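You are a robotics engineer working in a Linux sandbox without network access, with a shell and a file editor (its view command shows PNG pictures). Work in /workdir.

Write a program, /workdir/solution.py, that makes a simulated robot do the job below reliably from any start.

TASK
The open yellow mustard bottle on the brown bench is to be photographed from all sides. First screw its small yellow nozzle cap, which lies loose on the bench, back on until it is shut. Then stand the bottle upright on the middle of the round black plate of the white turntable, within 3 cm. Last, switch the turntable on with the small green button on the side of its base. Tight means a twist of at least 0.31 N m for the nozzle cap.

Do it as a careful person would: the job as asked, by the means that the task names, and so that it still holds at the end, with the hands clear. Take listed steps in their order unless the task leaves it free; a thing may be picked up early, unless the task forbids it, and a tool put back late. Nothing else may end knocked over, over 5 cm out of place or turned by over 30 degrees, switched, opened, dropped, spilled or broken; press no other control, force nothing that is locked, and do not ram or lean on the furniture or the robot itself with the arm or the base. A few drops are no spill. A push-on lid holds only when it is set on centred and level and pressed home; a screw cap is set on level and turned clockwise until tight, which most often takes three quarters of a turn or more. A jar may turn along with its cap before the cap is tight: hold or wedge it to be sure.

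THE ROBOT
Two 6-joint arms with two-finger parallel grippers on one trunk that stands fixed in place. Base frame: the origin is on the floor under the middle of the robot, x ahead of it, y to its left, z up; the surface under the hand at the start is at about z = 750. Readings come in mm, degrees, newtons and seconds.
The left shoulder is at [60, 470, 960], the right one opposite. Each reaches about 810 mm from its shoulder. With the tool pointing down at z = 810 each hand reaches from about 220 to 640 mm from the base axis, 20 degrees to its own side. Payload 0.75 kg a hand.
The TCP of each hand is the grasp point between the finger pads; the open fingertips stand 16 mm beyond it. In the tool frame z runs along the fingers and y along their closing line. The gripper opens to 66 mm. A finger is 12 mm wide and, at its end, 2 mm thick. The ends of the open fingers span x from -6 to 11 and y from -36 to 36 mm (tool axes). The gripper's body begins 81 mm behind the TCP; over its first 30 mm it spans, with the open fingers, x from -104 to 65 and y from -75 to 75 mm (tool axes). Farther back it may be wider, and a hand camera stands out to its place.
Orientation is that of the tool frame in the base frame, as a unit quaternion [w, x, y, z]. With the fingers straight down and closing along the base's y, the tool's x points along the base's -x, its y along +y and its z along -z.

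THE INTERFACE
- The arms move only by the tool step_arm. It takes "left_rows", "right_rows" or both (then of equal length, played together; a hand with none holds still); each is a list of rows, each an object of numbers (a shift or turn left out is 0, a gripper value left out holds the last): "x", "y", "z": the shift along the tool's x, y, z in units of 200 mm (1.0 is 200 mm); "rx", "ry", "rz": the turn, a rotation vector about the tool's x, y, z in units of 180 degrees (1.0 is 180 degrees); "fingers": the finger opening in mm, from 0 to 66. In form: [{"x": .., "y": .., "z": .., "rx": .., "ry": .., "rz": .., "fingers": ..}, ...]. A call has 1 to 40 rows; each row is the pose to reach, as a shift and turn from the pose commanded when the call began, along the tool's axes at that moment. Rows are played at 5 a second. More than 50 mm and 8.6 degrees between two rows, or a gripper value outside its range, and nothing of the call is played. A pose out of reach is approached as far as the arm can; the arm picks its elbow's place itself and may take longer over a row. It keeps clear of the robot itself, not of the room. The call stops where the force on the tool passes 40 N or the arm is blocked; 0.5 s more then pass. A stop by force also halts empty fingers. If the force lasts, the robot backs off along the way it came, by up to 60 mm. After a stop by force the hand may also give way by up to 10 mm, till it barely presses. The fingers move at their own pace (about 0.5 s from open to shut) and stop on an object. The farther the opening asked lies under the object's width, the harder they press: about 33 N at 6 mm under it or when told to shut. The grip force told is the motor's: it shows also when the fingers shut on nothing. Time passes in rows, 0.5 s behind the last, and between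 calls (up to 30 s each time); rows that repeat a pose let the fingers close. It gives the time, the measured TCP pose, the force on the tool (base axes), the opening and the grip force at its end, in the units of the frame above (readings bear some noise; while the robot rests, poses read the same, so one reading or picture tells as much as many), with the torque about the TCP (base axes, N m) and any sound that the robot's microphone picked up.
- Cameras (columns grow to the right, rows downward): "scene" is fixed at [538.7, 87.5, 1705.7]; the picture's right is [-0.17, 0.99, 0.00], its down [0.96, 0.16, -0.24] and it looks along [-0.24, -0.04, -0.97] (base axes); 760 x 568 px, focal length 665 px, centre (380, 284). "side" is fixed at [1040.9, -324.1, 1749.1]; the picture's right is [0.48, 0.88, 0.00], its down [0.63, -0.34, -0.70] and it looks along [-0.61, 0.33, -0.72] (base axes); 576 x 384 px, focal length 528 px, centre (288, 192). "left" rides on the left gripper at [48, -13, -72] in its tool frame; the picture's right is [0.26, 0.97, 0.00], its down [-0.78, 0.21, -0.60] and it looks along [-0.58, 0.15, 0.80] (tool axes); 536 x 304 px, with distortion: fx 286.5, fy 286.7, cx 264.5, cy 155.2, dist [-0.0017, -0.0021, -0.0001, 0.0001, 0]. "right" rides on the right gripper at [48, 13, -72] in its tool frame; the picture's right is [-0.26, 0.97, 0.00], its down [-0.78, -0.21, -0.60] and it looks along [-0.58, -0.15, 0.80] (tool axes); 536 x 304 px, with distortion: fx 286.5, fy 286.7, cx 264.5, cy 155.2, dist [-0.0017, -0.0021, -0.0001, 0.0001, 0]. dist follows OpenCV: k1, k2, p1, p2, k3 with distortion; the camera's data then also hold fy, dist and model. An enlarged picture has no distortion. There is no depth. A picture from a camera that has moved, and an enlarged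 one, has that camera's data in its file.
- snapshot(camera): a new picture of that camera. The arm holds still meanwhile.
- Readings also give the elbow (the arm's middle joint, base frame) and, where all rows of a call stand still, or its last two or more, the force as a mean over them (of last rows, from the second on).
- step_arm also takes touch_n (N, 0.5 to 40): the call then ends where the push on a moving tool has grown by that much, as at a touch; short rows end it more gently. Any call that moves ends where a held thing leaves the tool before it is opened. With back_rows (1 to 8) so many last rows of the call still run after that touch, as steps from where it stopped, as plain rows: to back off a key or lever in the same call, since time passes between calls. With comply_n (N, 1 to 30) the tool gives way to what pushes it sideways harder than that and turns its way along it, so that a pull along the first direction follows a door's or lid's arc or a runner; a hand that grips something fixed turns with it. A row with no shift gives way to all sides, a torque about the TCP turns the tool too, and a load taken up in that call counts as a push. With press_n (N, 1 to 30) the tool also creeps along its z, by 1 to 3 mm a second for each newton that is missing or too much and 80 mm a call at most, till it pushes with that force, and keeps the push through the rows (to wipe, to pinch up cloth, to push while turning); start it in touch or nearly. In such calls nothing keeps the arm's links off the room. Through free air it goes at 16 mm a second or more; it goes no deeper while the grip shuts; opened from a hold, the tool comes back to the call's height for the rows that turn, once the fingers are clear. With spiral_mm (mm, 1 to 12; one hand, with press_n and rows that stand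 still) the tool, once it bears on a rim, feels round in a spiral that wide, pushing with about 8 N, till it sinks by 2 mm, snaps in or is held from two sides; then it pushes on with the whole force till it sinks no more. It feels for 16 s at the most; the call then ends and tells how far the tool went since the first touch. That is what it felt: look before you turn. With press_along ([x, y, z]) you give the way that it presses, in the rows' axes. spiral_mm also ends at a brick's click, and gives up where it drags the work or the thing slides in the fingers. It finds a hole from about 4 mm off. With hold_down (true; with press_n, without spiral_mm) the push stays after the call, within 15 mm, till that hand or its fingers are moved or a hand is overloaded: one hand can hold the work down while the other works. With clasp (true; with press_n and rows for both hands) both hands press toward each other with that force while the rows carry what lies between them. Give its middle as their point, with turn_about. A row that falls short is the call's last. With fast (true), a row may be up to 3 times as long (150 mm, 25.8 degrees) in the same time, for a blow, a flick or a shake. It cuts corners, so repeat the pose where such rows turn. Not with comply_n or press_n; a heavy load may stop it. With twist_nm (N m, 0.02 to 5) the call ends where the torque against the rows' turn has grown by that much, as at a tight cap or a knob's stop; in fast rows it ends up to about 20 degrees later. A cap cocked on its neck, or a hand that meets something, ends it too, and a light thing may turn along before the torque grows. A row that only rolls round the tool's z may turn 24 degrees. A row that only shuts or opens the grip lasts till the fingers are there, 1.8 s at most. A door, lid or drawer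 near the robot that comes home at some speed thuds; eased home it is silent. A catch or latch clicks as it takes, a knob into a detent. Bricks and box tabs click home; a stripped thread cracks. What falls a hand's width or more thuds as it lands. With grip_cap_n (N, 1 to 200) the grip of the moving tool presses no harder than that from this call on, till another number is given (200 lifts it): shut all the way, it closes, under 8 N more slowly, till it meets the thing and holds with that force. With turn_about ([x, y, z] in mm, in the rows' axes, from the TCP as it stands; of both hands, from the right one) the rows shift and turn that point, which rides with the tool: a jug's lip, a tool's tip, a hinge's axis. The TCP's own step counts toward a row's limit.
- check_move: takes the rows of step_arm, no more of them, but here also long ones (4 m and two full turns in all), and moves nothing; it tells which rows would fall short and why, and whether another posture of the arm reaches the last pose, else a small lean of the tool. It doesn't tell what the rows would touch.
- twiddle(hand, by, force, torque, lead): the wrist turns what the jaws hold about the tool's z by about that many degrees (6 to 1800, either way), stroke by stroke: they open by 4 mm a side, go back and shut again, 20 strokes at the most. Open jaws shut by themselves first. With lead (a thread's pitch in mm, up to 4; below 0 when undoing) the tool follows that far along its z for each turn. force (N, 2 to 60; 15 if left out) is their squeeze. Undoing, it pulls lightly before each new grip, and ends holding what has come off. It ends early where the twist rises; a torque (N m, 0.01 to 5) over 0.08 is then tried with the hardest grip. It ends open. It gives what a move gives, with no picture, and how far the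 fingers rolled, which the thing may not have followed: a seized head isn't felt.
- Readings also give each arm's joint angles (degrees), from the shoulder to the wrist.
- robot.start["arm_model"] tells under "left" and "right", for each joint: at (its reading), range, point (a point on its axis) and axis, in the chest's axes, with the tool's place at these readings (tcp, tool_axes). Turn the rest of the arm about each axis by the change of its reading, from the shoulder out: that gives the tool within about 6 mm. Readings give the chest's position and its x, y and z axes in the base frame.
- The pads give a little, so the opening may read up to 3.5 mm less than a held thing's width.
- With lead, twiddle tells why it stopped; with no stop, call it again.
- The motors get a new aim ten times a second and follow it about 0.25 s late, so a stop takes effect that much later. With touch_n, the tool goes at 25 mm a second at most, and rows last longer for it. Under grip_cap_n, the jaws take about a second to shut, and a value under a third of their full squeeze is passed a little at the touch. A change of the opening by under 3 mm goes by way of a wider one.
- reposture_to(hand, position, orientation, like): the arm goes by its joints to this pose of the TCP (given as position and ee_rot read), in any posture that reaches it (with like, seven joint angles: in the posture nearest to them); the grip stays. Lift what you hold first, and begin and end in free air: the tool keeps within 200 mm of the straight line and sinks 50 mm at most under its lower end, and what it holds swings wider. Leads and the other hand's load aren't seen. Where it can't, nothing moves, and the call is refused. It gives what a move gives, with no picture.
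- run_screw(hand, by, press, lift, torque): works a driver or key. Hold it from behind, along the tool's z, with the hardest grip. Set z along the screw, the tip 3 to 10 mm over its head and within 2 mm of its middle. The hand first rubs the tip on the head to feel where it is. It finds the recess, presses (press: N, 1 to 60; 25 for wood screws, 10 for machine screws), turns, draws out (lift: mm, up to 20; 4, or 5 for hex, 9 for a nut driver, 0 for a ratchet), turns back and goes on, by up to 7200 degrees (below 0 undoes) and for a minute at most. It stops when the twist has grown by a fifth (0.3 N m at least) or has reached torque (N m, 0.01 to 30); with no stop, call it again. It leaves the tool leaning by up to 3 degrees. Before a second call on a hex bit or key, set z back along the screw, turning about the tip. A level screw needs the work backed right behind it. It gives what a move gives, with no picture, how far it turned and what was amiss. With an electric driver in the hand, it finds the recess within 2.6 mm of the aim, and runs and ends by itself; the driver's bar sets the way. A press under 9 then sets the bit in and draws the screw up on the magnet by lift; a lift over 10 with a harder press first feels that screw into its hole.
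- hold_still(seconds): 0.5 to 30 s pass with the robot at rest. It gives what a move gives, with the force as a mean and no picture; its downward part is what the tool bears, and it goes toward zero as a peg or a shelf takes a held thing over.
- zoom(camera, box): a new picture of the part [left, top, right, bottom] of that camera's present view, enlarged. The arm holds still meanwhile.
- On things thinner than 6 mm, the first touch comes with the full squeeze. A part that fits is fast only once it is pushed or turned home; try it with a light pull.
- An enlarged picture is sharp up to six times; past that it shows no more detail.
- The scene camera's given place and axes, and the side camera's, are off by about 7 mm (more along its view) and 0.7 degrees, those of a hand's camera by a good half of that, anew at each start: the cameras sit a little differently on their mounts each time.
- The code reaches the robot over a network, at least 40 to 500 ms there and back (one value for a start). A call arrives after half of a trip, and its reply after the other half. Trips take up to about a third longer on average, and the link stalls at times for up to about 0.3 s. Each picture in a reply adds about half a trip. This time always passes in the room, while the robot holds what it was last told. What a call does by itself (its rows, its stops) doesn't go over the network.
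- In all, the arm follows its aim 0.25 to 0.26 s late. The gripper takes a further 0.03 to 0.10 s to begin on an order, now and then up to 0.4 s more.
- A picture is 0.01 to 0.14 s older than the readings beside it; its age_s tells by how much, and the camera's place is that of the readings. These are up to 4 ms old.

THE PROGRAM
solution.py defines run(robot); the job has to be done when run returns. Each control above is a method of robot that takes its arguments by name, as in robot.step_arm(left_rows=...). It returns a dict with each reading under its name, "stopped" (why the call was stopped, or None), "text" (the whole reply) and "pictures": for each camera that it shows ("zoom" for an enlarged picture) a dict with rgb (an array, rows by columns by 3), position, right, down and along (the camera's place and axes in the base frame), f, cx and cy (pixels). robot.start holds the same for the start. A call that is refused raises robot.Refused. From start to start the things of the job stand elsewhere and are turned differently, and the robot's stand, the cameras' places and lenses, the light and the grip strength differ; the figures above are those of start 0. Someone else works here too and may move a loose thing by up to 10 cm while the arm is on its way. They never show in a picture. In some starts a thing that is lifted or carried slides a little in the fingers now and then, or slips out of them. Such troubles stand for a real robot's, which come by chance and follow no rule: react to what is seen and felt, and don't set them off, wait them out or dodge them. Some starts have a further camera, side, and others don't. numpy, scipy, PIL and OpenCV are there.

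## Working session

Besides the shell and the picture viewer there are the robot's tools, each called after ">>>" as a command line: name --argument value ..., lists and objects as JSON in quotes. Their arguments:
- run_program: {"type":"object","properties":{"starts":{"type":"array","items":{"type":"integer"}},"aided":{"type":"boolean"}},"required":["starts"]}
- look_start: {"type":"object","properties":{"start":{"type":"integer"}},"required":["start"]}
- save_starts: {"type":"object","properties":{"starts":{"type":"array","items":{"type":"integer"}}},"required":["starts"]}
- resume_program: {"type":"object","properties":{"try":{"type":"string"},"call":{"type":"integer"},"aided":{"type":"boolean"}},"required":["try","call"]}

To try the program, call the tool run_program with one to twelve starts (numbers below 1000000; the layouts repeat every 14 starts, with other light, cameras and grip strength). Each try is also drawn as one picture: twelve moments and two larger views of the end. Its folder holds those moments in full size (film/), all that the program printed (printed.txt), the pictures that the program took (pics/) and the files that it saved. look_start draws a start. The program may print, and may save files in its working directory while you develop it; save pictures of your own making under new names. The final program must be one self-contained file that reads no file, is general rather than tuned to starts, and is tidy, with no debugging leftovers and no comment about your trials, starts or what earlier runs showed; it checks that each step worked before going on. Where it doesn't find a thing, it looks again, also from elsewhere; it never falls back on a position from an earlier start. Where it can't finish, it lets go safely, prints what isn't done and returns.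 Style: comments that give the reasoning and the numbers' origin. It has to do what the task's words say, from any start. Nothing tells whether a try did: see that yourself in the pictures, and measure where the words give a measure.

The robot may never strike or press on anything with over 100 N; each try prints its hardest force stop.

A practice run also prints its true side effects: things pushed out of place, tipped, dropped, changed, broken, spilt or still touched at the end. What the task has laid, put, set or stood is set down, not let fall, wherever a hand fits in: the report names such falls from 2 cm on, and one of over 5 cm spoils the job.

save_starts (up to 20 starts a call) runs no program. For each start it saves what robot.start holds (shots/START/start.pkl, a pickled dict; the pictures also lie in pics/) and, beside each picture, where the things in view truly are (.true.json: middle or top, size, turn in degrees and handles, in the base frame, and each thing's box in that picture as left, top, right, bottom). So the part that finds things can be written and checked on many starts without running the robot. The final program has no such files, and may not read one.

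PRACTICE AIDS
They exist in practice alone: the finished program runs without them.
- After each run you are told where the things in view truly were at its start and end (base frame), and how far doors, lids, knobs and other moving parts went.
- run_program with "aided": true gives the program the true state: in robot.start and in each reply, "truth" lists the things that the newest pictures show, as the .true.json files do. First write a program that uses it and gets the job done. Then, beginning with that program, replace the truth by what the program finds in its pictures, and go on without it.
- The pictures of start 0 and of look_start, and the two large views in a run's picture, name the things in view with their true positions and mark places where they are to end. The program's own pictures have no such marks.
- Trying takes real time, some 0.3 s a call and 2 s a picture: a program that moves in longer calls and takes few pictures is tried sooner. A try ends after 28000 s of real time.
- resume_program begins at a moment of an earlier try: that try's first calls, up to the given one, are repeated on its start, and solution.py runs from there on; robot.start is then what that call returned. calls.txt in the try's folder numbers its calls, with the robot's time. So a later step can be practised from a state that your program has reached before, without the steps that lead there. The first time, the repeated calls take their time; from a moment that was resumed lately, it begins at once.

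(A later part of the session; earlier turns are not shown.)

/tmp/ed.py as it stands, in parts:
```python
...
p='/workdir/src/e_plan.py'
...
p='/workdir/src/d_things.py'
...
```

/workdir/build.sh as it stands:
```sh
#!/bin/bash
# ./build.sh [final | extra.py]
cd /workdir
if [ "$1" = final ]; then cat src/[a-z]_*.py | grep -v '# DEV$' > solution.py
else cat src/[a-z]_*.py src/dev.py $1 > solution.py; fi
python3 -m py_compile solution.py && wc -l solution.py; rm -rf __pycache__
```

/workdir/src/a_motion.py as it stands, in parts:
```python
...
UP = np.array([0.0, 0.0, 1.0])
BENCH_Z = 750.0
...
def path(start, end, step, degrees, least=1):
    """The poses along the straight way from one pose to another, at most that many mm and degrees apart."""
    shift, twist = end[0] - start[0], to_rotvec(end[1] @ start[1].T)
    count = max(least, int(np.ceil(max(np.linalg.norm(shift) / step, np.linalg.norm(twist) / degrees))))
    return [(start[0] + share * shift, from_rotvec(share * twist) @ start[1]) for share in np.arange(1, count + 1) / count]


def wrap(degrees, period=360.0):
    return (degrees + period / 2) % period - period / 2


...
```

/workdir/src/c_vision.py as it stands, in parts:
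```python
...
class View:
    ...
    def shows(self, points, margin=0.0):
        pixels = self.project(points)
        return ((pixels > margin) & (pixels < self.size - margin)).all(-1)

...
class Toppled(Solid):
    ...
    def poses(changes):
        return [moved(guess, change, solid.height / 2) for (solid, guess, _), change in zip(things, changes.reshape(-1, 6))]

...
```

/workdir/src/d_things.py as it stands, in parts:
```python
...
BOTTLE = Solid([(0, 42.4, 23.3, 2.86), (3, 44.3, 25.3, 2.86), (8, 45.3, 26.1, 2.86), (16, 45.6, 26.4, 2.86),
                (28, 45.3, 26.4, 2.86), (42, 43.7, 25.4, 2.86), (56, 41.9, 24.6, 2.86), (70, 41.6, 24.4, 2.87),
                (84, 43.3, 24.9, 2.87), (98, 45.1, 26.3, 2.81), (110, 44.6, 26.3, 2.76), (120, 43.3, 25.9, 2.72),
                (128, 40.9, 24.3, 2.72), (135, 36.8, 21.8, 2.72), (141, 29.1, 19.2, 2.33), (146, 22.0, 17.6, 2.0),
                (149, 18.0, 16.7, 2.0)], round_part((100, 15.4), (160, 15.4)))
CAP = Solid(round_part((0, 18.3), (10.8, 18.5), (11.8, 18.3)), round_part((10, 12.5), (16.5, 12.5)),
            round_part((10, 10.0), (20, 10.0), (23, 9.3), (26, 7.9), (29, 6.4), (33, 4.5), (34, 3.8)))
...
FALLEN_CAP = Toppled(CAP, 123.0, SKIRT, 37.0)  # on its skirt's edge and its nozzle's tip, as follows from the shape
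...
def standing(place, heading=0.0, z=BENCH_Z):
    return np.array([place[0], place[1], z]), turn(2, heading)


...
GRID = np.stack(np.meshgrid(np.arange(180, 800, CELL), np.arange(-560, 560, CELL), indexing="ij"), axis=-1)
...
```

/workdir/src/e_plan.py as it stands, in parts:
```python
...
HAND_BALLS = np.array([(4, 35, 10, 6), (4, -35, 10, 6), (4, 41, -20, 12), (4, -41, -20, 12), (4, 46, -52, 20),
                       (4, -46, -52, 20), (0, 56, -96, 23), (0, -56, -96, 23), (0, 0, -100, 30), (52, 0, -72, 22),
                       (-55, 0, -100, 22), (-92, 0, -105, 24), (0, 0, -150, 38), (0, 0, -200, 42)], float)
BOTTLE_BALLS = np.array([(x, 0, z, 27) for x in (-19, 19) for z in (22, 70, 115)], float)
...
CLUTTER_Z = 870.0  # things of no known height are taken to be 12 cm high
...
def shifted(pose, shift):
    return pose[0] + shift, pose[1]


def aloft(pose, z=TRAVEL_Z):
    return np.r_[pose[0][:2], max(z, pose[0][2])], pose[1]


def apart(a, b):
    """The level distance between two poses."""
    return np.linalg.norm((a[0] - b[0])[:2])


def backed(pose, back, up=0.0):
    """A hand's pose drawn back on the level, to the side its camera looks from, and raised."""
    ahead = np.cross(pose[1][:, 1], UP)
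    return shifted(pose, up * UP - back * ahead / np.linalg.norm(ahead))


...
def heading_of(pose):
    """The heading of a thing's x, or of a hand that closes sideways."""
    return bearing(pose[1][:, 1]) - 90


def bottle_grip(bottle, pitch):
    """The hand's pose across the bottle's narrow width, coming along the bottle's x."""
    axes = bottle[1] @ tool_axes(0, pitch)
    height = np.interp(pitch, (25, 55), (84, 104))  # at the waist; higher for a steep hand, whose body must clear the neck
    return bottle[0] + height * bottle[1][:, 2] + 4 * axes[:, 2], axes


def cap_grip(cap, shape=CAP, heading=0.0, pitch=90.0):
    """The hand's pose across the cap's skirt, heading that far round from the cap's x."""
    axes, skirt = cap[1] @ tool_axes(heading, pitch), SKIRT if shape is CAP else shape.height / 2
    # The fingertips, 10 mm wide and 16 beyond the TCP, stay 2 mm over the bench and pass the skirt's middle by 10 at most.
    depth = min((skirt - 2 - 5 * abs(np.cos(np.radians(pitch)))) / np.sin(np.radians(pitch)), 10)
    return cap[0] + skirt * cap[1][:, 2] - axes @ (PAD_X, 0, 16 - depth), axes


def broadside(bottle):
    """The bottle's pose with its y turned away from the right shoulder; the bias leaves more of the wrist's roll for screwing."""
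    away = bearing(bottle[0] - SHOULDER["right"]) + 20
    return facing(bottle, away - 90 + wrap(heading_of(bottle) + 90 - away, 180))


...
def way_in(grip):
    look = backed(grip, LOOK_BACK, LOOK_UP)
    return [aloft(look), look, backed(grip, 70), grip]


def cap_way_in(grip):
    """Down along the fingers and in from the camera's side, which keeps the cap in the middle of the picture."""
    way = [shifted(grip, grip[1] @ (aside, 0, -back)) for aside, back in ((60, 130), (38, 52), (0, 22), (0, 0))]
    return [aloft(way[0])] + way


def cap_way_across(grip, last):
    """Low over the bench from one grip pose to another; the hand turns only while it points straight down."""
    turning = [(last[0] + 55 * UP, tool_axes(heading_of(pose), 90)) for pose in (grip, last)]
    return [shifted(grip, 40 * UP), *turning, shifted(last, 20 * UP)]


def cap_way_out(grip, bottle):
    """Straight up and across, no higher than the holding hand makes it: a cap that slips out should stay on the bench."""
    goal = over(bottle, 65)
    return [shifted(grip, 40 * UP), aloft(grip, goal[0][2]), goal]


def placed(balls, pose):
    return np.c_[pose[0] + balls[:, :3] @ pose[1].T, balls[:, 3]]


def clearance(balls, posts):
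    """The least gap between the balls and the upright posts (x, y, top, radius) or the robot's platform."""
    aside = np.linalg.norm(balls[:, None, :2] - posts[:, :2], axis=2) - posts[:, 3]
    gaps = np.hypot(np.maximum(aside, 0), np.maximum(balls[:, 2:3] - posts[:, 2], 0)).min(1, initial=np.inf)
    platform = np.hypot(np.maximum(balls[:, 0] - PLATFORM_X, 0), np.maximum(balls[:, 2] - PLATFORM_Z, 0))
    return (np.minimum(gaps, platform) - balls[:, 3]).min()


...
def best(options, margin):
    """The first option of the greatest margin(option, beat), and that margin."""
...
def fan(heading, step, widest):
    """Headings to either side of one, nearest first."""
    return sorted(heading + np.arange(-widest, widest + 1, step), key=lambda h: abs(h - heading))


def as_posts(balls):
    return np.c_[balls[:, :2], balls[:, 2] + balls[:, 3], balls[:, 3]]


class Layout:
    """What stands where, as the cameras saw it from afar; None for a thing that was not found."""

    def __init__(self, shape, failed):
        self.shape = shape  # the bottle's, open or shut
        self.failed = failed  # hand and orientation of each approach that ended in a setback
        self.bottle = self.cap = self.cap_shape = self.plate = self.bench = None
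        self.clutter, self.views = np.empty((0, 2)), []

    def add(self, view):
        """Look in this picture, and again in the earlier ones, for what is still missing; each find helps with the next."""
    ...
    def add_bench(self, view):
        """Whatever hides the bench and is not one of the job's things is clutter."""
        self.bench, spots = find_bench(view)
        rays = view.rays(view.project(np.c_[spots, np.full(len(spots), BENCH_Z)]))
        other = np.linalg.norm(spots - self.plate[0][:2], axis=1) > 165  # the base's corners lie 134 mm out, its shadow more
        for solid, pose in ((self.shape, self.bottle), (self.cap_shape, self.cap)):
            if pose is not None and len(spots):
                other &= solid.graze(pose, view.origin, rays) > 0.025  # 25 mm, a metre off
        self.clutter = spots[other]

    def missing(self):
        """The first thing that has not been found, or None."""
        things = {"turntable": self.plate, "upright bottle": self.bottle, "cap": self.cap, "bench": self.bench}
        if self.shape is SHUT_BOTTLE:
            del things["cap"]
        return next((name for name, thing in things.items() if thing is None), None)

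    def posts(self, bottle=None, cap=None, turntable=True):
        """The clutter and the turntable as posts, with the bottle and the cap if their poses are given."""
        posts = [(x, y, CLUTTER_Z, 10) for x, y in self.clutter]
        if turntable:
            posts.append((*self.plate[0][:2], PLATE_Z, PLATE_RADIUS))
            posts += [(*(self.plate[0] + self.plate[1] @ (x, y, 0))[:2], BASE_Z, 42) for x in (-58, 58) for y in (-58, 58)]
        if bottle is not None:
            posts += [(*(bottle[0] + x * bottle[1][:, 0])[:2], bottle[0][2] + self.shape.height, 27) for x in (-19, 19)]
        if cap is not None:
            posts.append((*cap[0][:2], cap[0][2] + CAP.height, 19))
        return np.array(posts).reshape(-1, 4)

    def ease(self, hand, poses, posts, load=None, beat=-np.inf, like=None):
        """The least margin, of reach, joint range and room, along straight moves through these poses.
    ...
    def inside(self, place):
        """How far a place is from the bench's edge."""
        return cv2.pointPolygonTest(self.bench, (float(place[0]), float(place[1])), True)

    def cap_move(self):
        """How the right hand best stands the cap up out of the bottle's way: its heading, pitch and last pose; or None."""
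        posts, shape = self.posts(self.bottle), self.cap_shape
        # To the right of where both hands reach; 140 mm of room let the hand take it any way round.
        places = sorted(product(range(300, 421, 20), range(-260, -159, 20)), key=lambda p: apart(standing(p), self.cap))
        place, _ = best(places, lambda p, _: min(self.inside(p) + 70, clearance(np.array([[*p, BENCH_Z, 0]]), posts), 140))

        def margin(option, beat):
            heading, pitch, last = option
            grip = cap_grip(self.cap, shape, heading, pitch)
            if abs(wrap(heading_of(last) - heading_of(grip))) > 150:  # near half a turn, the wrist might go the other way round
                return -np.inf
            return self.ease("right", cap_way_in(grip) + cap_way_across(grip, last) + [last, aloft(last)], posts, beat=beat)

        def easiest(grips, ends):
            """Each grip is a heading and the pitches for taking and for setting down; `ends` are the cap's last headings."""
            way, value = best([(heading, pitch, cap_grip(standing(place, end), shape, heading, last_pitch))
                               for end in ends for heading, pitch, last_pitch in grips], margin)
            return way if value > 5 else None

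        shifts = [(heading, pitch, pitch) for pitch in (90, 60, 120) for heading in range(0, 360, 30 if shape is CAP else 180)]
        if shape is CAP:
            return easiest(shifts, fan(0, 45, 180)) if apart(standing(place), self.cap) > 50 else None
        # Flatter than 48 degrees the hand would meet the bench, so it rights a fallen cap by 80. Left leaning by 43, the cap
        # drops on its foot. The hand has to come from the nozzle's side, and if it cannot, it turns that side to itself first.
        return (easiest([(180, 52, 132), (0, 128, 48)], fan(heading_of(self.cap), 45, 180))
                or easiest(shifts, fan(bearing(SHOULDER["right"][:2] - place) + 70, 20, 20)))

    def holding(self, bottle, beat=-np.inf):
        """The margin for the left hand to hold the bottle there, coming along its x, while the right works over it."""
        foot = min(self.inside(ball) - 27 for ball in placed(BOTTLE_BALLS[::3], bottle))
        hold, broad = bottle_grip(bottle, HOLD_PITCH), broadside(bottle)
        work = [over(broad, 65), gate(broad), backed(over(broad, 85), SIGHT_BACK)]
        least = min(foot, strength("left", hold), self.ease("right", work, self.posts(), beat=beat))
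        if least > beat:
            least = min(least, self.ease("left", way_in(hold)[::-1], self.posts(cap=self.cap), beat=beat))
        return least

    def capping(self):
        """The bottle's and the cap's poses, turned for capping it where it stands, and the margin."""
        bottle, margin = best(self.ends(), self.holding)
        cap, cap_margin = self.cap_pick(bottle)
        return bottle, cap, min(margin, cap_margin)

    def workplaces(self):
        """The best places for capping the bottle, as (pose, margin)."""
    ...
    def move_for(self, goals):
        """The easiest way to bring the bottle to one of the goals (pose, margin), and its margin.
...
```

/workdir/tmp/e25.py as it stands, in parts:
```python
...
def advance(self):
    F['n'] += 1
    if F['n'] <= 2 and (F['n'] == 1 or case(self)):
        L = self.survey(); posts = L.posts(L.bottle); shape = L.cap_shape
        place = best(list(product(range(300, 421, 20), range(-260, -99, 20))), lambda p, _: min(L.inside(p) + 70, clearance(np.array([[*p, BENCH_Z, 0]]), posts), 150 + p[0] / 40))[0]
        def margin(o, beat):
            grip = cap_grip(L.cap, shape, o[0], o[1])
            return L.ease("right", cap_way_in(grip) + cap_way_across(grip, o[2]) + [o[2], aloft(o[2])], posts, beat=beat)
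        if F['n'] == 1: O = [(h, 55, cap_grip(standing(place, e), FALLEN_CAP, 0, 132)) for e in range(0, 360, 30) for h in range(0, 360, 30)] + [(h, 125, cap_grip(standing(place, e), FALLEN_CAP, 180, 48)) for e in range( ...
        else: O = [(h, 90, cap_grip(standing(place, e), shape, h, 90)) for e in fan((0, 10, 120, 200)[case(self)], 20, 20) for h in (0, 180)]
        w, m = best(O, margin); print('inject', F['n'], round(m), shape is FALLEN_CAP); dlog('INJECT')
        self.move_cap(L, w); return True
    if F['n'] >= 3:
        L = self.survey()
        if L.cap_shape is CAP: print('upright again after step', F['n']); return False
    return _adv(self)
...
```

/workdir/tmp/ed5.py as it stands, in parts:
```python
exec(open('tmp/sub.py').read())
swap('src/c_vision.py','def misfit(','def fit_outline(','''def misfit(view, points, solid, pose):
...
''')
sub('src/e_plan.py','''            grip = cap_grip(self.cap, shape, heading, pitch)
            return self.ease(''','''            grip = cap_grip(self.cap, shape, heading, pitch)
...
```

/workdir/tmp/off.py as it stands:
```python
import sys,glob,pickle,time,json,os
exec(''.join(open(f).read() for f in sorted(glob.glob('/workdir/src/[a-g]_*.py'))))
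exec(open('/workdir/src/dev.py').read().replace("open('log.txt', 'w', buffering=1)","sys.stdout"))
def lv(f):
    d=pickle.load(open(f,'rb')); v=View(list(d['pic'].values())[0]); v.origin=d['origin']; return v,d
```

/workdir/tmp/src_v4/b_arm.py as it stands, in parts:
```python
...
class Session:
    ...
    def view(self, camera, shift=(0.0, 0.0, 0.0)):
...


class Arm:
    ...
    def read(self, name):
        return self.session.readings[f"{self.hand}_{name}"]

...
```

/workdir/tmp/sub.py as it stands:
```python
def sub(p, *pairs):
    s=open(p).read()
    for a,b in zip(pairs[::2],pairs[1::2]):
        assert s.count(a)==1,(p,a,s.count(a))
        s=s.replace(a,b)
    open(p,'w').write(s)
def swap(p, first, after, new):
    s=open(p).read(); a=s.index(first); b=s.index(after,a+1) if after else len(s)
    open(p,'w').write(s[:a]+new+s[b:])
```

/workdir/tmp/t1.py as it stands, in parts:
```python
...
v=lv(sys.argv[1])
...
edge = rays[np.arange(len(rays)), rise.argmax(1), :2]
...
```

```bash
cd /workdir && grep -v "steer\|  down\|across" runs/047_start145/log.txt | cut -c1-220 | tail -75
```

```text
[73]    T down noz [406.0, -175.0, 762.0] y105.0 t124 | mus [370.0, 26.0, 830.0] y180.0 t0 [  36. -201.  -68.]
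[76]    T open noz [409.0, -181.0, 763.0] y104.0 t123 | mus [370.0, 26.0, 830.0] y180.0 t0 [  39. -207.  -67.]
[78]    mv r [ 262.5 -519.2 1076.4] err [ 2.5  0.8 -3.6] [0.3 1.2 0.3] q [-14 -28 113   0  96   1] 65.6 
[79] survey (array([376.,  23., 750.]), 0) (array([ 408., -189.,  750.]), 29) (array([526., 196., 797.]), 0) FALLEN 0
[80] survey (array([376.,  23., 750.]), 0) (array([ 408., -189.,  750.]), 29) (array([526., 196., 797.]), 0) FALLEN 0
[80] capping margin -26.0
[80] better 40.0
[80] move cap 0 90 [ 401.  -182.8  774.5] -70
[81]    mv r [ 356.  -219.8 1055.4] err [-1.8 -3.1 -4.6] [-0.7  0.9 -0.2] q [40  6 83  0 92 11] 65.6 
[82]    mv r [ 356.9 -217.4  903.8] err [-0.9 -0.7 -0.7] [-0.2  0.4 -0.1] q [ 40  13 104   0  63  11] 65.6 
[83]     fit fallen [1.0, 1.0] [ 398.5 -178.2  756.6] up [-0.  -0.2] hd 29
[84]    mv r [ 367.7 -195.9  832.2] err [-0.2 -0.3 -0.9] [ 0.1 -0.3  0.2] q [ 42  23 104   0  52  12] 65.6 
[85]     fit fallen [1.0, 1.0] [ 398.1 -181.   753.6] up [-0.1 -0.5] hd 29
[86]    mv r [ 400.6 -180.9  798.7] err [ 0.1 -0.7 -1.2] [-0.1  0.1  0.1] q [40 32 96  0 52 11] 65.6 
[87]     fit fallen [1.0, 1.0] [ 398.6 -180.6  751.3] up [-0.3 -0.7] hd 29
[88]    mv r [ 402.3 -178.7  777. ] err [1.3 1.  1.2] [ 0.2 -0.  -0.1] q [40 35 96  1 48 11] 65.6 
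[89]     fit fallen [1.0, 1.0] [ 398.4 -181.4  751.4] up [-0.2 -0.9] hd 29
[91]     fit fallen [1.0, 1.0] [ 398.5 -181.5  751.5] up [-0.  -1.1] hd 28
[93]    T closed 36.0 noz [409.0, -181.0, 762.0] y104.0 t123 | mus [370.0, 26.0, 830.0] y180.0 t0 [  39. -207.  -68.]
[94]     fit fallen [0.98, 0.98] [ 398.4 -181.6  751.2] up [-0.1 -1.1] hd 27
[95]    mv r [ 398.8 -181.9  812.3] err [-1.3 -1.2 -2.4] [-0.5  0.5  0. ] q [40 30 96  1 54 11] 36.0 
[97]    mv r [ 391.9 -174.9  830.8] err [1.  1.  1.1] [ 0.4 -0.1 -0.1] q [42 28 96  0 56 13] 36.0 
[100]    mv r [ 390.6 -174.5  833.1] err [-0.3  1.4  3.4] [ 0.1 -0.3  0.2] q [ 42  28  96   0  56 111] 36.0 
[102]    mv r [ 389.9 -176.1  795.2] err [-1.  -0.2  0.5] [ 0.1 -0.2  0.1] q [ 42  32  97   0  51 111] 36.0 
[112]    T down noz [395.0, -189.0, 763.0] y8.0 t120 | mus [370.0, 26.0, 830.0] y180.0 t0 [  25. -215.  -67.]
[115]    T open noz [396.0, -188.0, 763.0] y7.0 t123 | mus [370.0, 26.0, 830.0] y180.0 t0 [  26. -214.  -67.]
[117]    mv r [ 262.3 -519.4 1075.9] err [ 2.3  0.6 -4.1] [0.3 1.1 0.1] q [-14 -28 113   0  95   1] 65.8 
[118] survey (array([376.,  22., 750.]), 0) (array([ 399., -182.,  750.]), -66) (array([526., 196., 797.]), 0) FALLEN 0
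[119] survey (array([376.,  23., 750.]), 0) (array([ 399., -182.,  750.]), -65) (array([526., 196., 797.]), 0) FALLEN 0
[119] capping margin -26.0
[119] better 40.0
[119] move cap 180 52 [ 394.1 -177.8  771. ] -200
[120]    mv r [ 452.6 -301.7 1054.5] err [-0.3 -2.4 -5.5] [-0.8  0.9 -0.4] q [   7   18   75   36   99 -104] 65.8 
[121]    mv r [ 451.1 -298.7  839.8] err [-1.8  0.6 -0.7] [ 0.2 -0.2  0. ] q [   8   32   96   39   70 -127] 65.8 
[122]     fit fallen [0.72, 0.72] [ 405.3 -176.4  752.1] up [ 0.9 -0.8] hd -71
[123]    mv r [ 428.9 -238.3  793. ] err [ 2.2 -1.6 -0.6] [-0.2 -0.1 -0.4] q [  15   36  102   48   57 -126] 65.8 
[124]     fit fallen [0.57, 0.57] [ 401.8 -178.4  751.1] up [ 1.  -1.4] hd -71
[125]    mv r [ 411.4 -195.9  791.6] err [ 4.1 -2.4  0. ] [ 0.3 -0.3 -0.2] q [  21   35  103   53   53 -124] 65.8 
[126]     fit fallen [0.65, 0.62, 0.62, 0.62] [ 398.6 -179.5  752.7] up [ 1.1 -1.7] hd -71
[127]    mv r [ 407.3 -181.3  789.6] err [ 7.5  0.6 12.6] [ 1.2 -1.9 -0.4] q [  23   36  104   56   51 -127] 65.8 
[128]     fit fallen [0.89, 0.4, 0.94, 0.94] [ 398.9 -180.4  751.1] up [ 1.2 -1.7] hd -72
[129]    mv r [ 407.8 -181.1  788.8] err [ 7.7  1.7 12.8] [ 1.2 -2.3  0.5] q [  23   36  104   56   51 -127] 65.8 
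[130]     fit fallen [0.74, 0.74, 0.91, 0.91] [ 399.2 -180.6  750.4] up [ 1.3 -1.6] hd -73
[131]    mv r [ 408.6 -179.6  788.4] err [ 8.2  3.4 13.1] [ 1.3 -2.4  0.7] q [  23   36  104   57   50 -127] 65.8 
[132]     fit fallen [0.92, 0.98, 0.98] [ 398.8 -179.9  750.5] up [ 1.3 -1.6] hd -72
[133]    TEXT step_arm stopped in row 3 (right hand): the force on the tool passed its limit at 47 N (the readings are from after the stop); the commanded pose is now the measured one
[133]    mv r [ 408.9 -179.7  789. ] err [ 8.8  2.5 13.7] [ 1.3 -2.6  0.3] q [  23   36  104   56   50 -127] 65.8 stopped in row 3 (right hand): the force on the tool passed its limit at 47 N (the readings are from after
[133] SETBACK the right arm was stopped: stopped in row 3 (right hand): the force on the tool passed its limit at 47 N (the readings are from after the stop); the commanded pose is now the measured one
[135]    mv r [ 264.1 -519.5 1076.2] err [ 4.1  0.5 -3.8] [0.4 0.8 0.7] q [-14 -28 113   0  95   0] 65.8 
[136] survey (array([376.,  22., 750.]), 0) (array([ 399., -182.,  750.]), -66) (array([526., 196., 797.]), 0) FALLEN 0
[137] survey (array([376.,  23., 750.]), 0) (array([ 399., -182.,  750.]), -66) (array([526., 196., 797.]), 0) FALLEN 0
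[137] capping margin -26.0
[137] better 40.0
[137] move cap 180 52 [ 394.2 -177.8  771. ] -201
[138]    mv r [ 450.6 -301.9 1054.4] err [-0.9 -2.  -5.6] [-0.5  0.7 -0.5] q [   7   17   76   36   98 -104] 65.8 
[139]    mv r [ 451.6 -298.8  840.3] err [ 0.1  1.1 -0.2] [-0.   0.3 -0.2] q [   8   32   96   39   70 -126] 65.8 
[140]     fit fallen [0.73, 0.73] [ 404.9 -175.6  751.5] up [ 0.8 -1. ] hd -71
[141]    mv r [ 425.3 -237.4  792.1] err [-0.7 -1.2 -0.7] [-0.1 -0.3  0.2] q [  16   35  103   49   57 -127] 65.8 
[142]     fit fallen [0.57, 0.57] [ 401.2 -177.5  750.7] up [ 0.8 -1.5] hd -72
[143]    mv r [ 405.9 -193.   789.2] err [-0.6 -0.2 -2. ] [ 0.  -0.1  0.3] q [  22   35  104   53   53 -125] 65.8 
[144]     fit fallen [0.86, 0.68, 0.62, 0.62] [ 399.1 -177.9  752.1] up [ 1.3 -2.2] hd -74
[145]    mv r [ 400.7 -180.1  776.5] err [0.4 0.5 0.1] [ 0.   0.1 -0.1] q [  24   37  105   58   50 -125] 65.8 
[146]     fit fallen [1.0, 0.47] [ 397.5 -178.5  752.6] up [ 0.6 -2. ] hd -70
[148]     fit fallen [0.76, 0.52] [ 397.3 -180.7  752.3] up [ 0.5 -2.1] hd -68
[150]     fit fallen [0.95] [ 397.4 -180.1  753.3] up [ 0.2 -2.1] hd -68
[152]    T closed 36.1 noz [396.0, -188.0, 763.0] y7.0 t123 | mus [370.0, 26.0, 830.0] y180.0 t0 [  26. -214.  -67.]
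[153]     fit fallen [0.69] [ 397.5 -181.   752.6] up [ 0.2 -2.1] hd -67
[154]    mv r [ 396.4 -181.8  815.4] err [-1.3 -0.6 -2.2] [-0.1  0.8  0.2] q [  24   33  103   50   57 -123] 35.9 
[156]    mv r [ 395.6 -171.7  838.2] err [3.5 3.8 9.7] [ 1.1 -1.2 -0. ] q [ 42  27  95   0  56 -71] 35.9 
[158]    mv r [ 390.7 -175.1  825.7] err [-1.4  0.4 -2.8] [-0.1  0.6  0.1] q [  42   29   95    0   56 -118] 36.1 
[160]    mv r [ 392.  -178.5  792.8] err [-0.1 -3.  -0.7] [-0.4 -0.  -0.2] q [ 59  33 109 -61  49 -54] 35.9 
[173]    T down noz [410.0, -188.0, 775.0] y92.0 t38 | mus [370.0, 26.0, 830.0] y180.0 t0 [  40. -214.  -55.]
[176]    T open noz [396.0, -187.0, 767.0] y98.0 t0 | mus [370.0, 26.0, 830.0] y180.0 t0 [  26. -213.  -63.]
[178]    mv r [ 263.8 -520.7 1075.9] err [ 3.8 -0.7 -4.1] [-0.   0.7  0.6] q [-14 -28 113   0  95   1] 66.3 
[179] survey (array([376.,  23., 750.]), 0) (array([ 403., -191.,  750.]), 0) (array([526., 196., 797.]), 0)  0
```

View /workdir/runs/047_start145/film.png

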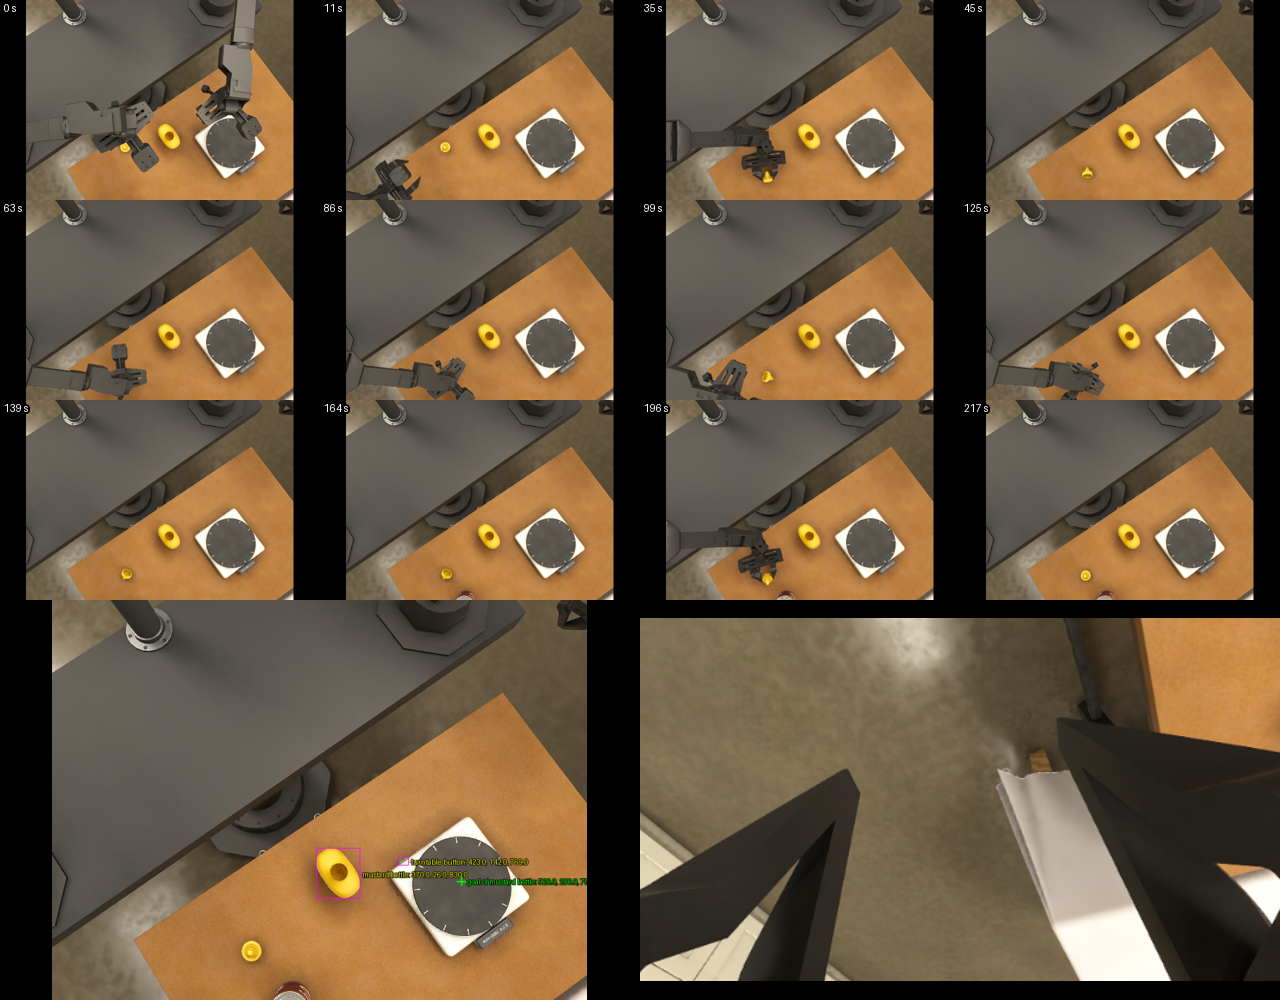

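```bash
cd /workdir && cat > tmp/t16.py <<'EOF'
exec(open('/workdir/tmp/off.py').read())
import re
from multiprocessing import Pool
def dlog(*a): pass
def first(d):
    for l in open(d+'/log.txt'):
        if '] survey' in l and l.count('array')==3: return f"{d}/f{int(l[1:].split(']')[0]):03d}.pkl"
def plan(L):
    b,c,m=L.capping(); w=None; bt=None
    if m<12:
        w,bt=L.move_for(L.workplaces())
    return round(m), None if w is None else (w[0][0],w[1],w[3],w[4],tuple(w[5][0][:2].round().astype(int).tolist()),round(heading_of(w[5])),round(bt))
def one(d):
    f=first(d); v,D=lv(f); L=Layout(BOTTLE,[]); L.add(v)
    if L.missing(): return d,L.missing()
    G=GRID[::18,::18].reshape(-1,2); un=G[~v.shows(np.c_[G,np.full(len(G),750.)])]
    can=L.cap[0][:2]+(220,-100)
    a=plan(L); n=len(L.clutter); L.clutter=np.r_[L.clutter,un]; b=plan(L)
    return d[5:],list(D['pic'])[0],n,len(un),'canseen' if v.shows(np.r_[can,750.]) else 'UNSEEN',a,b if a!=b else 'same'
with Pool(2) as p:
    for r in p.imap(one,sorted(glob.glob('runs/04[024]_*'))): print(*r,flush=True)
EOF
time python3 tmp/t16.py
```

```text
040_start112 scene 36 46 canseen (-150, ('l', 10, 80, 30, (290, 0), -94, 6)) same
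040_start113 scene 31 101 canseen (-105, ('r', 70, 0, 30, (290, -20), 85, 42)) same
040_start114 scene 0 177 UNSEEN (-66, ('r', 55, 0, 90, (290, 0), 86, 24)) same
040_start115 scene 0 259 UNSEEN (-78, ('l', 55, 0, 30, (310, -60), -80, 28)) same
040_start116 scene 5 148 UNSEEN (-90, ('r', 55, 80, 30, (290, 20), 87, 16)) same
040_start117 scene 37 100 canseen (-23, ('l', 70, 0, 30, (370, -40), -89, 18)) same
040_start118 scene 0 197 UNSEEN (-52, ('r', 70, 0, 30, (330, -80), -259, 44)) (-52, ('r', 55, 0, 30, (330, -80), -259, -6))
040_start119 scene 76 2 canseen (-15, ('r', 55, 0, 30, (330, -40), -257, 35)) same
040_start120 scene 35 92 canseen (-84, ('r', 70, 0, 30, (310, -80), -261, 34)) same
040_start121 scene 0 252 UNSEEN (-22, ('r', 70, 0, 30, (330, -60), -258, 45)) (-22, ('r', 70, 0, 30, (330, -20), -256, 21))
040_start122 scene 42 136 canseen (-22, ('r', 70, 0, 30, (310, 0), 88, 20)) (-22, ('r', 70, 0, 30, (310, 0), -257, 19))
040_start123 scene 0 231 UNSEEN (-60, ('r', 55, 0, 30, (330, -80), -259, 34)) same
042_start124 scene 0 250 UNSEEN (-49, ('r', 55, 0, 30, (290, -120), -264, 23)) (-49, ('r', 55, 0, 30, (330, -120), -245, 8))
042_start125 scene 15 198 UNSEEN (-22, ('l', 55, 0, 30, (350, -40), -90, 26)) same
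042_start126 scene 40 145 canseen (-155, ('l', 10, 80, 30, (290, 0), -94, 11)) same
042_start127 scene 14 173 canseen (-87, ('r', 70, 0, 30, (310, -80), -261, 34)) same
042_start128 scene 37 85 canseen (-66, ('r', 55, 0, 90, (290, 0), 86, 25)) same
042_start129 scene 0 119 UNSEEN (-73, ('l', 55, 0, 30, (310, -60), -80, 26)) same
042_start130 scene 35 59 canseen (-85, ('r', 55, 80, 30, (290, 20), 87, 16)) same
042_start131 scene 45 55 canseen (-37, ('l', 55, 0, 30, (310, 0), -92, 19)) same
042_start132 scene 0 239 UNSEEN (-65, ('r', 70, 0, 30, (330, -80), -259, 42)) (-65, ('r', 55, 0, 30, (330, -80), -259, 27))
042_start133 scene 0 285 UNSEEN (-12, ('r', 55, 0, 30, (330, -40), -257, 37)) same
042_start134 scene 0 239 UNSEEN (-100, ('r', 70, 0, 30, (310, -100), -261, 36)) (-100, ('r', 70, 0, 30, (310, -100), -261, 34))
042_start135 scene 19 56 canseen (-22, ('r', 70, 0, 30, (330, -80), -259, 41)) same
044_start136 scene 34 107 canseen (-22, ('r', 70, 0, 30, (310, 0), 88, 19)) same
044_start137 scene 0 237 UNSEEN (-63, ('r', 55, 0, 30, (330, -60), -258, 35)) same
044_start138 scene 0 216 UNSEEN (-58, ('r', 55, 0, 30, (290, -120), -264, 23)) (-58, ('r', 55, 0, 30, (310, -20), -258, -7))
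044_start139 scene 49 53 canseen (-22, ('r', 55, 0, 30, (370, -60), -270, 37)) same
044_start140 scene 0 186 UNSEEN (-147, ('l', 10, 80, 30, (290, 0), -94, 12)) same
044_start141 scene 0 260 UNSEEN (-94, ('r', 70, 0, 30, (290, -20), 85, 41)) (-94, ('r', 70, 0, 30, (290, -20), 85, 36))
044_start142 scene 0 208 UNSEEN (-62, ('r', 55, 0, 90, (290, 0), 86, 19)) same
044_start143 scene 38 90 canseen (-78, ('l', 55, 0, 30, (310, -40), -79, 26)) same
044_start144 scene 35 58 canseen (-80, ('r', 55, 80, 90, (290, 0), 86, 28)) same
044_start145 scene 0 222 UNSEEN (-26, ('l', 55, 0, 30, (310, 0), -92, 20)) same
044_start146 scene 15 125 canseen (-58, ('r', 70, 0, 30, (330, -100), -260, 40)) same
044_start147 scene 0 247 UNSEEN (-9, ('r', 55, 0, 30, (330, -40), -257, 39)) same
real	2m38.365s
user	5m5.695s
sys	0m0.699s
```

```bash
cd /workdir && cat > tmp/t17.py <<'EOF'
exec(open('/workdir/tmp/off.py').read())
from multiprocessing import Pool
def dlog(*a): pass
def first(d):
    for l in open(d+'/log.txt'):
        if '] survey' in l and l.count('array')==3: return f"{d}/f{int(l[1:].split(']')[0]):03d}.pkl"
def gap(poses,can,load=None):
    B=HAND_BALLS if load is None else np.r_[HAND_BALLS,load]
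    P=np.array([[*can,852,34]]); g=np.inf
    for a,b in zip(poses,poses[1:]):
        for p in path(a,b,20,10):
            b_=placed(B,p); g=min(g,(np.hypot(np.maximum(np.linalg.norm(b_[:,:2]-P[0,:2],axis=1)-34,0),np.maximum(b_[:,2]-852,0))-b_[:,3]).min())
    return round(g)
def one(d):
    f=first(d); v,D=lv(f); L=Layout(BOTTLE,[]); L.add(v)
    can=L.cap[0][:2]+(220,-100); L.clutter=np.empty((0,2))
    (hand,pitch,start,slide,lift,goal),m=L.move_for(L.workplaces())
    grip,last=bottle_grip(start,pitch),bottle_grip(goal,pitch); balls=placed(BOTTLE_BALLS,start); load=np.c_[(balls[:,:3]-grip[0])@grip[1],balls[:,3]]
    g1=min(gap(way_in(grip),can),gap([grip,backed(grip,slide,lift),shifted(last,lift*UP),last],can,load),gap(way_in(last),can))
    L.bottle=goal; b,c,m2=L.capping()
    g2=gap(cap_way_in(cap_grip(c))+cap_way_out(cap_grip(c),broadside(b)),can)
    return d[5:],hand,pitch,g1,g2
with Pool(2) as p:
    for r in p.imap(one,sorted(glob.glob('runs/04[24]_*'))[:16]): print(*r,flush=True)
EOF
time python3 tmp/t17.py
```

```text
042_start124 right 55 239 129
042_start125 left 55 251 131
042_start126 left 10 146 130
042_start127 right 70 100 137
042_start128 right 55 64 130
042_start129 left 55 273 106
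042_start130 right 55 82 101
042_start131 left 55 225 131
042_start132 right 70 226 117
042_start133 right 55 95 129
042_start134 right 70 130 129
042_start135 right 70 203 136
044_start136 right 70 177 131
044_start137 right 55 145 136
044_start138 right 55 238 111
044_start139 right 55 133 122
real	0m28.156s
user	0m53.912s
sys	0m0.379s
```

```bash
cd /workdir && cat > tmp/ed6.py <<'EOF'
exec(open('tmp/sub.py').read())
swap('src/e_plan.py','    def cap_move(self):','    def holding(','''    def cap_move(self):
        """How the right hand best stands the cap up out of the bottle's way: its heading, pitch and last pose; or None."""
        # Tilted, the hand sweeps wide and low, so it also keeps off what lies beyond the picture's edge.
        posts, shape = np.r_[self.posts(self.bottle), clutter_posts(self.unseen)], self.cap_shape
        # To the right of where both hands reach; 140 mm of room let the hand take it any way round.
        places = sorted(product(range(300, 421, 20), range(-260, -159, 20)), key=lambda p: apart(standing(p), self.cap))
        place, _ = best(places, lambda p, _: min(self.inside(p) + 70, clearance(np.array([[*p, BENCH_Z, 0]]), posts), 140))

        def margin(option, beat):
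            cap, heading, pitch, last = option
            grip = cap_grip(cap, shape, heading, pitch)
            if abs(wrap(heading_of(last) - heading_of(grip))) > 150:  # near half a turn, the wrist might go the other way round
                return -np.inf
            poses = cap_way_in(grip) + cap_way_across(grip, last) + [last, aloft(last)]
            return self.ease("right", poses, posts, beat=max(beat, 5), like=grip)

        def easiest(cap, grips, ends):
            """Each grip is a heading and the pitches for taking and for setting down; `ends` are the cap's last headings."""
            way, value = best([(cap, heading, pitch, cap_grip(standing(place, end), shape, heading, last_pitch))
                               for end in ends for heading, pitch, last_pitch in grips], margin)
            return way[1:] if value > 5 else None

        def righting(cap):
            """Flatter than 48 degrees the hand would meet the bench, so it turns the cap by 80; from there it drops on its foot."""
            return easiest(cap, [(180, 52, 132), (0, 128, 48)], fan(heading_of(cap), 45, 180))

        shifts = [(heading, pitch, pitch) for pitch in (90, 60, 120) for heading in range(0, 360, 30 if shape is CAP else 180)]
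        if shape is CAP:
            return easiest(self.cap, shifts, fan(0, 45, 180)) if apart(standing(place), self.cap) > 50 else None
        # To right it the hand has to come from the nozzle's side, and if it cannot, it first lays the cap so that it can.
        return righting(self.cap) or easiest(self.cap, shifts, [h for h in range(0, 360, 30) if righting(standing(place, h))])

''')
sub('src/e_plan.py','''def as_posts(balls):
    return np.c_[balls[:, :2], balls[:, 2] + balls[:, 3], balls[:, 3]]
''','''def as_posts(balls):
    return np.c_[balls[:, :2], balls[:, 2] + balls[:, 3], balls[:, 3]]


def clutter_posts(spots):
    return np.c_[spots, np.tile((CLUTTER_Z, 10), (len(spots), 1))]
''','''        self.clutter, self.views = np.empty((0, 2)), []
''','''        self.clutter = self.unseen = np.empty((0, 2))  # spots at the bench's height
        self.views = []
''','''        self.clutter = spots[other]
''','''        self.clutter = spots[other]
        spots = GRID[::15, ::15].reshape(-1, 2)
        self.unseen = spots[~view.shows(np.c_[spots, np.full(len(spots), BENCH_Z)])]
''','''        posts = [(x, y, CLUTTER_Z, 10) for x, y in self.clutter]
''','''        posts = list(clutter_posts(self.clutter))
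''')
EOF
python3 tmp/ed6.py; cat > tmp/t12.py <<'EOF'
exec(open('/workdir/tmp/off.py').read())
from multiprocessing import Pool
def show(w): return w and f"{w[0]}/{w[1]}>{round(np.degrees(np.arccos(-w[2][1][2,2])))}@{round(heading_of(w[2]))}"
def one(f):
    v,D=lv(f); L=Layout(BOTTLE,[]); L.add(v); t=time.time(); w=L.cap_move()
    s=f"{f} {L.cap_shape is FALLEN_CAP} {L.cap[0]} {round(heading_of(L.cap))} {show(w)} {w and w[2][0]} {time.time()-t:.1f}s\n"
    for h in range(0,360,30):
        L.cap_shape=FALLEN_CAP; L.cap=standing(L.cap[0],h); w=L.cap_move(); s+=f' {h}:{show(w)};'
    return s
with Pool(2) as p:
    for s in p.imap(one,('runs/045_start145/f108.pkl','runs/045_start147/f146.pkl','runs/045_start142/f126.pkl','runs/045_start139/f103.pkl','runs/045_start141/f107.pkl','runs/047_start145/f118.pkl','runs/047_start141/f044.pkl','runs/046_start136/f006.pkl')): print(s,flush=True)
EOF
time python3 tmp/t12.py
```

```text
runs/045_start145/f108.pkl True [321.1 -83.8 750. ] -77 0/128>42@-32 [ 338.5 -199.   775. ] 0.1s
 0:None; 30:None; 60:None; 90:None; 120:None; 150:None; 180:None; 210:None; 240:None; 270:0/128>42@-45; 300:0/128>42@-60; 330:None;
runs/045_start147/f146.pkl True [ 387.3 -173.9  750. ] -100 180/90>0@-60 [ 301.5 -202.6  774.5] 0.5s
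 0:0/60>30@-240; 30:0/90>0@-240; 60:0/90>0@-240; 90:0/90>0@-240; 120:None; 150:0/120>30@-240; 180:0/128>42@-270; 210:180/90>0@-60; 240:180/90>0@-60; 270:None; 300:None; 330:None;
runs/045_start142/f126.pkl False [355.2 -51.5 750. ] 0 300/120>30@-15 [ 329.4 -202.5  766.9] 0.4s
 0:None; 30:None; 60:None; 90:None; 120:None; 150:None; 180:None; 210:None; 240:None; 270:180/52>42@-225; 300:0/128>42@-15; 330:None;
runs/045_start139/f103.pkl False [ 517.7 -219.2  750. ] 0 0/60>30@0 [ 395.5 -240.   769.9] 0.2s
 0:0/60>30@-240; 30:None; 60:None; 90:None; 120:0/128>42@-240; 150:0/128>42@-255; 180:180/52>42@-90; 210:None; 240:None; 270:None; 300:180/120>30@-240; 330:180/120>30@-240;
runs/045_start141/f107.pkl False [ 300.4 -235.9  750. ] 0 None None 0.0s
 0:0/128>42@0; 30:0/90>0@-240; 60:0/90>0@-240; 90:0/90>0@-240; 120:0/128>42@-240; 150:180/90>0@-60; 180:180/90>0@-60; 210:180/90>0@-60; 240:180/90>0@-60; 270:0/128>42@-45; 300:0/128>42@-15; 330:0/128>42@-30;
runs/047_start145/f118.pkl True [ 399.3 -182.3  750. ] -66 180/90>0@-30 [ 362.6 -161.5  774.5] 0.5s
 0:0/60>30@-240; 30:0/90>0@-240; 60:0/90>0@-240; 90:0/90>0@-240; 120:0/128>42@75; 150:0/128>42@15; 180:0/128>42@-270; 210:180/90>0@-60; 240:180/90>0@-60; 270:180/90>0@-30; 300:180/90>0@-30; 330:0/60>30@-240;
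runs/047_start141/f044.pkl True [ 311.2 -268.4  750. ] -96 180/90>0@90 [ 300.  -257.   774.5] 0.6s
 0:0/128>42@0; 30:0/90>0@0; 60:180/90>0@-90; 90:0/128>42@90; 120:0/128>42@-240; 150:180/90>0@-90; 180:180/90>0@-90; 210:180/90>0@-180; 240:0/90>0@0; 270:0/128>42@-45; 300:0/128>42@-60; 330:0/128>42@-30;multiprocessing.pool.RemoteTraceback: 
"""
Traceback (most recent call last):
  File "/workdir/tmp/t12.py", line 5, in one
    v,D=lv(f); L=Layout(BOTTLE,[]); L.add(v); t=time.time(); w=L.cap_move()
        ~~^^^
  File "<string>", line 5, in lv
FileNotFoundError: [Errno 2] No such file or directory: 'runs/046_start136/f006.pkl'
"""

The above exception was the direct cause of the following exception:

Traceback (most recent call last):
  File "/workdir/tmp/t12.py", line 11, in <module>
    for s in p.imap(one,('runs/045_start145/f108.pkl','runs/045_start147/f146.pkl','runs/045_start142/f126.pkl','runs/045_start139/f103.pkl','runs/045_start141/f107.pkl','runs/047_start145/f118.pkl','runs/047_start141/f044.pkl','runs/046_start136/f006.pkl')): print(s,flush=True)
             ~~~~~~^^^^^^^^^^^^^^^^^^^^^^^^^^^^^^^^^^^^^^^^^^^^^^^^^^^^^^^^^^^^^^^^^^^^^^^^^^^^^^^^^^^^^^^^^^^^^^^^^^^^^^^^^^^^^^^^^^^^^^^^^^^^^^^^^^^^^^^^^^^^^^^^^^^^^^^^^^^^^^^^^^^^^^^^^^^^^^^^^^^^^^^^^^^^^^^^^^^^^^^^^^^^^^^^^^^^^^^^^^^^^^^^^^^^^^^^^^^^^^^
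FileNotFoundError: [Errno 2] No such file or directory: 'runs/046_start136/f006.pkl'

real	0m23.310s
user	0m40.046s
sys	0m0.223s
```

```bash
cd /workdir && python3 - <<'EOF'
exec(open('tmp/sub.py').read())
sub('tmp/e25.py','posts = L.posts(L.bottle);','posts = np.r_[L.posts(L.bottle), clutter_posts(L.unseen)];',
'''            return L.ease("right", cap_way_in(grip) + cap_way_across(grip, o[2]) + [o[2], aloft(o[2])], posts, beat=beat)''',
'''            if abs(wrap(heading_of(o[2]) - heading_of(grip))) > 150: return -np.inf
            return L.ease("right", cap_way_in(grip) + cap_way_across(grip, o[2]) + [o[2], aloft(o[2])], posts, beat=beat, like=grip)''')
EOF
./build.sh tmp/e25.py
```

```text
1852 solution.py
```

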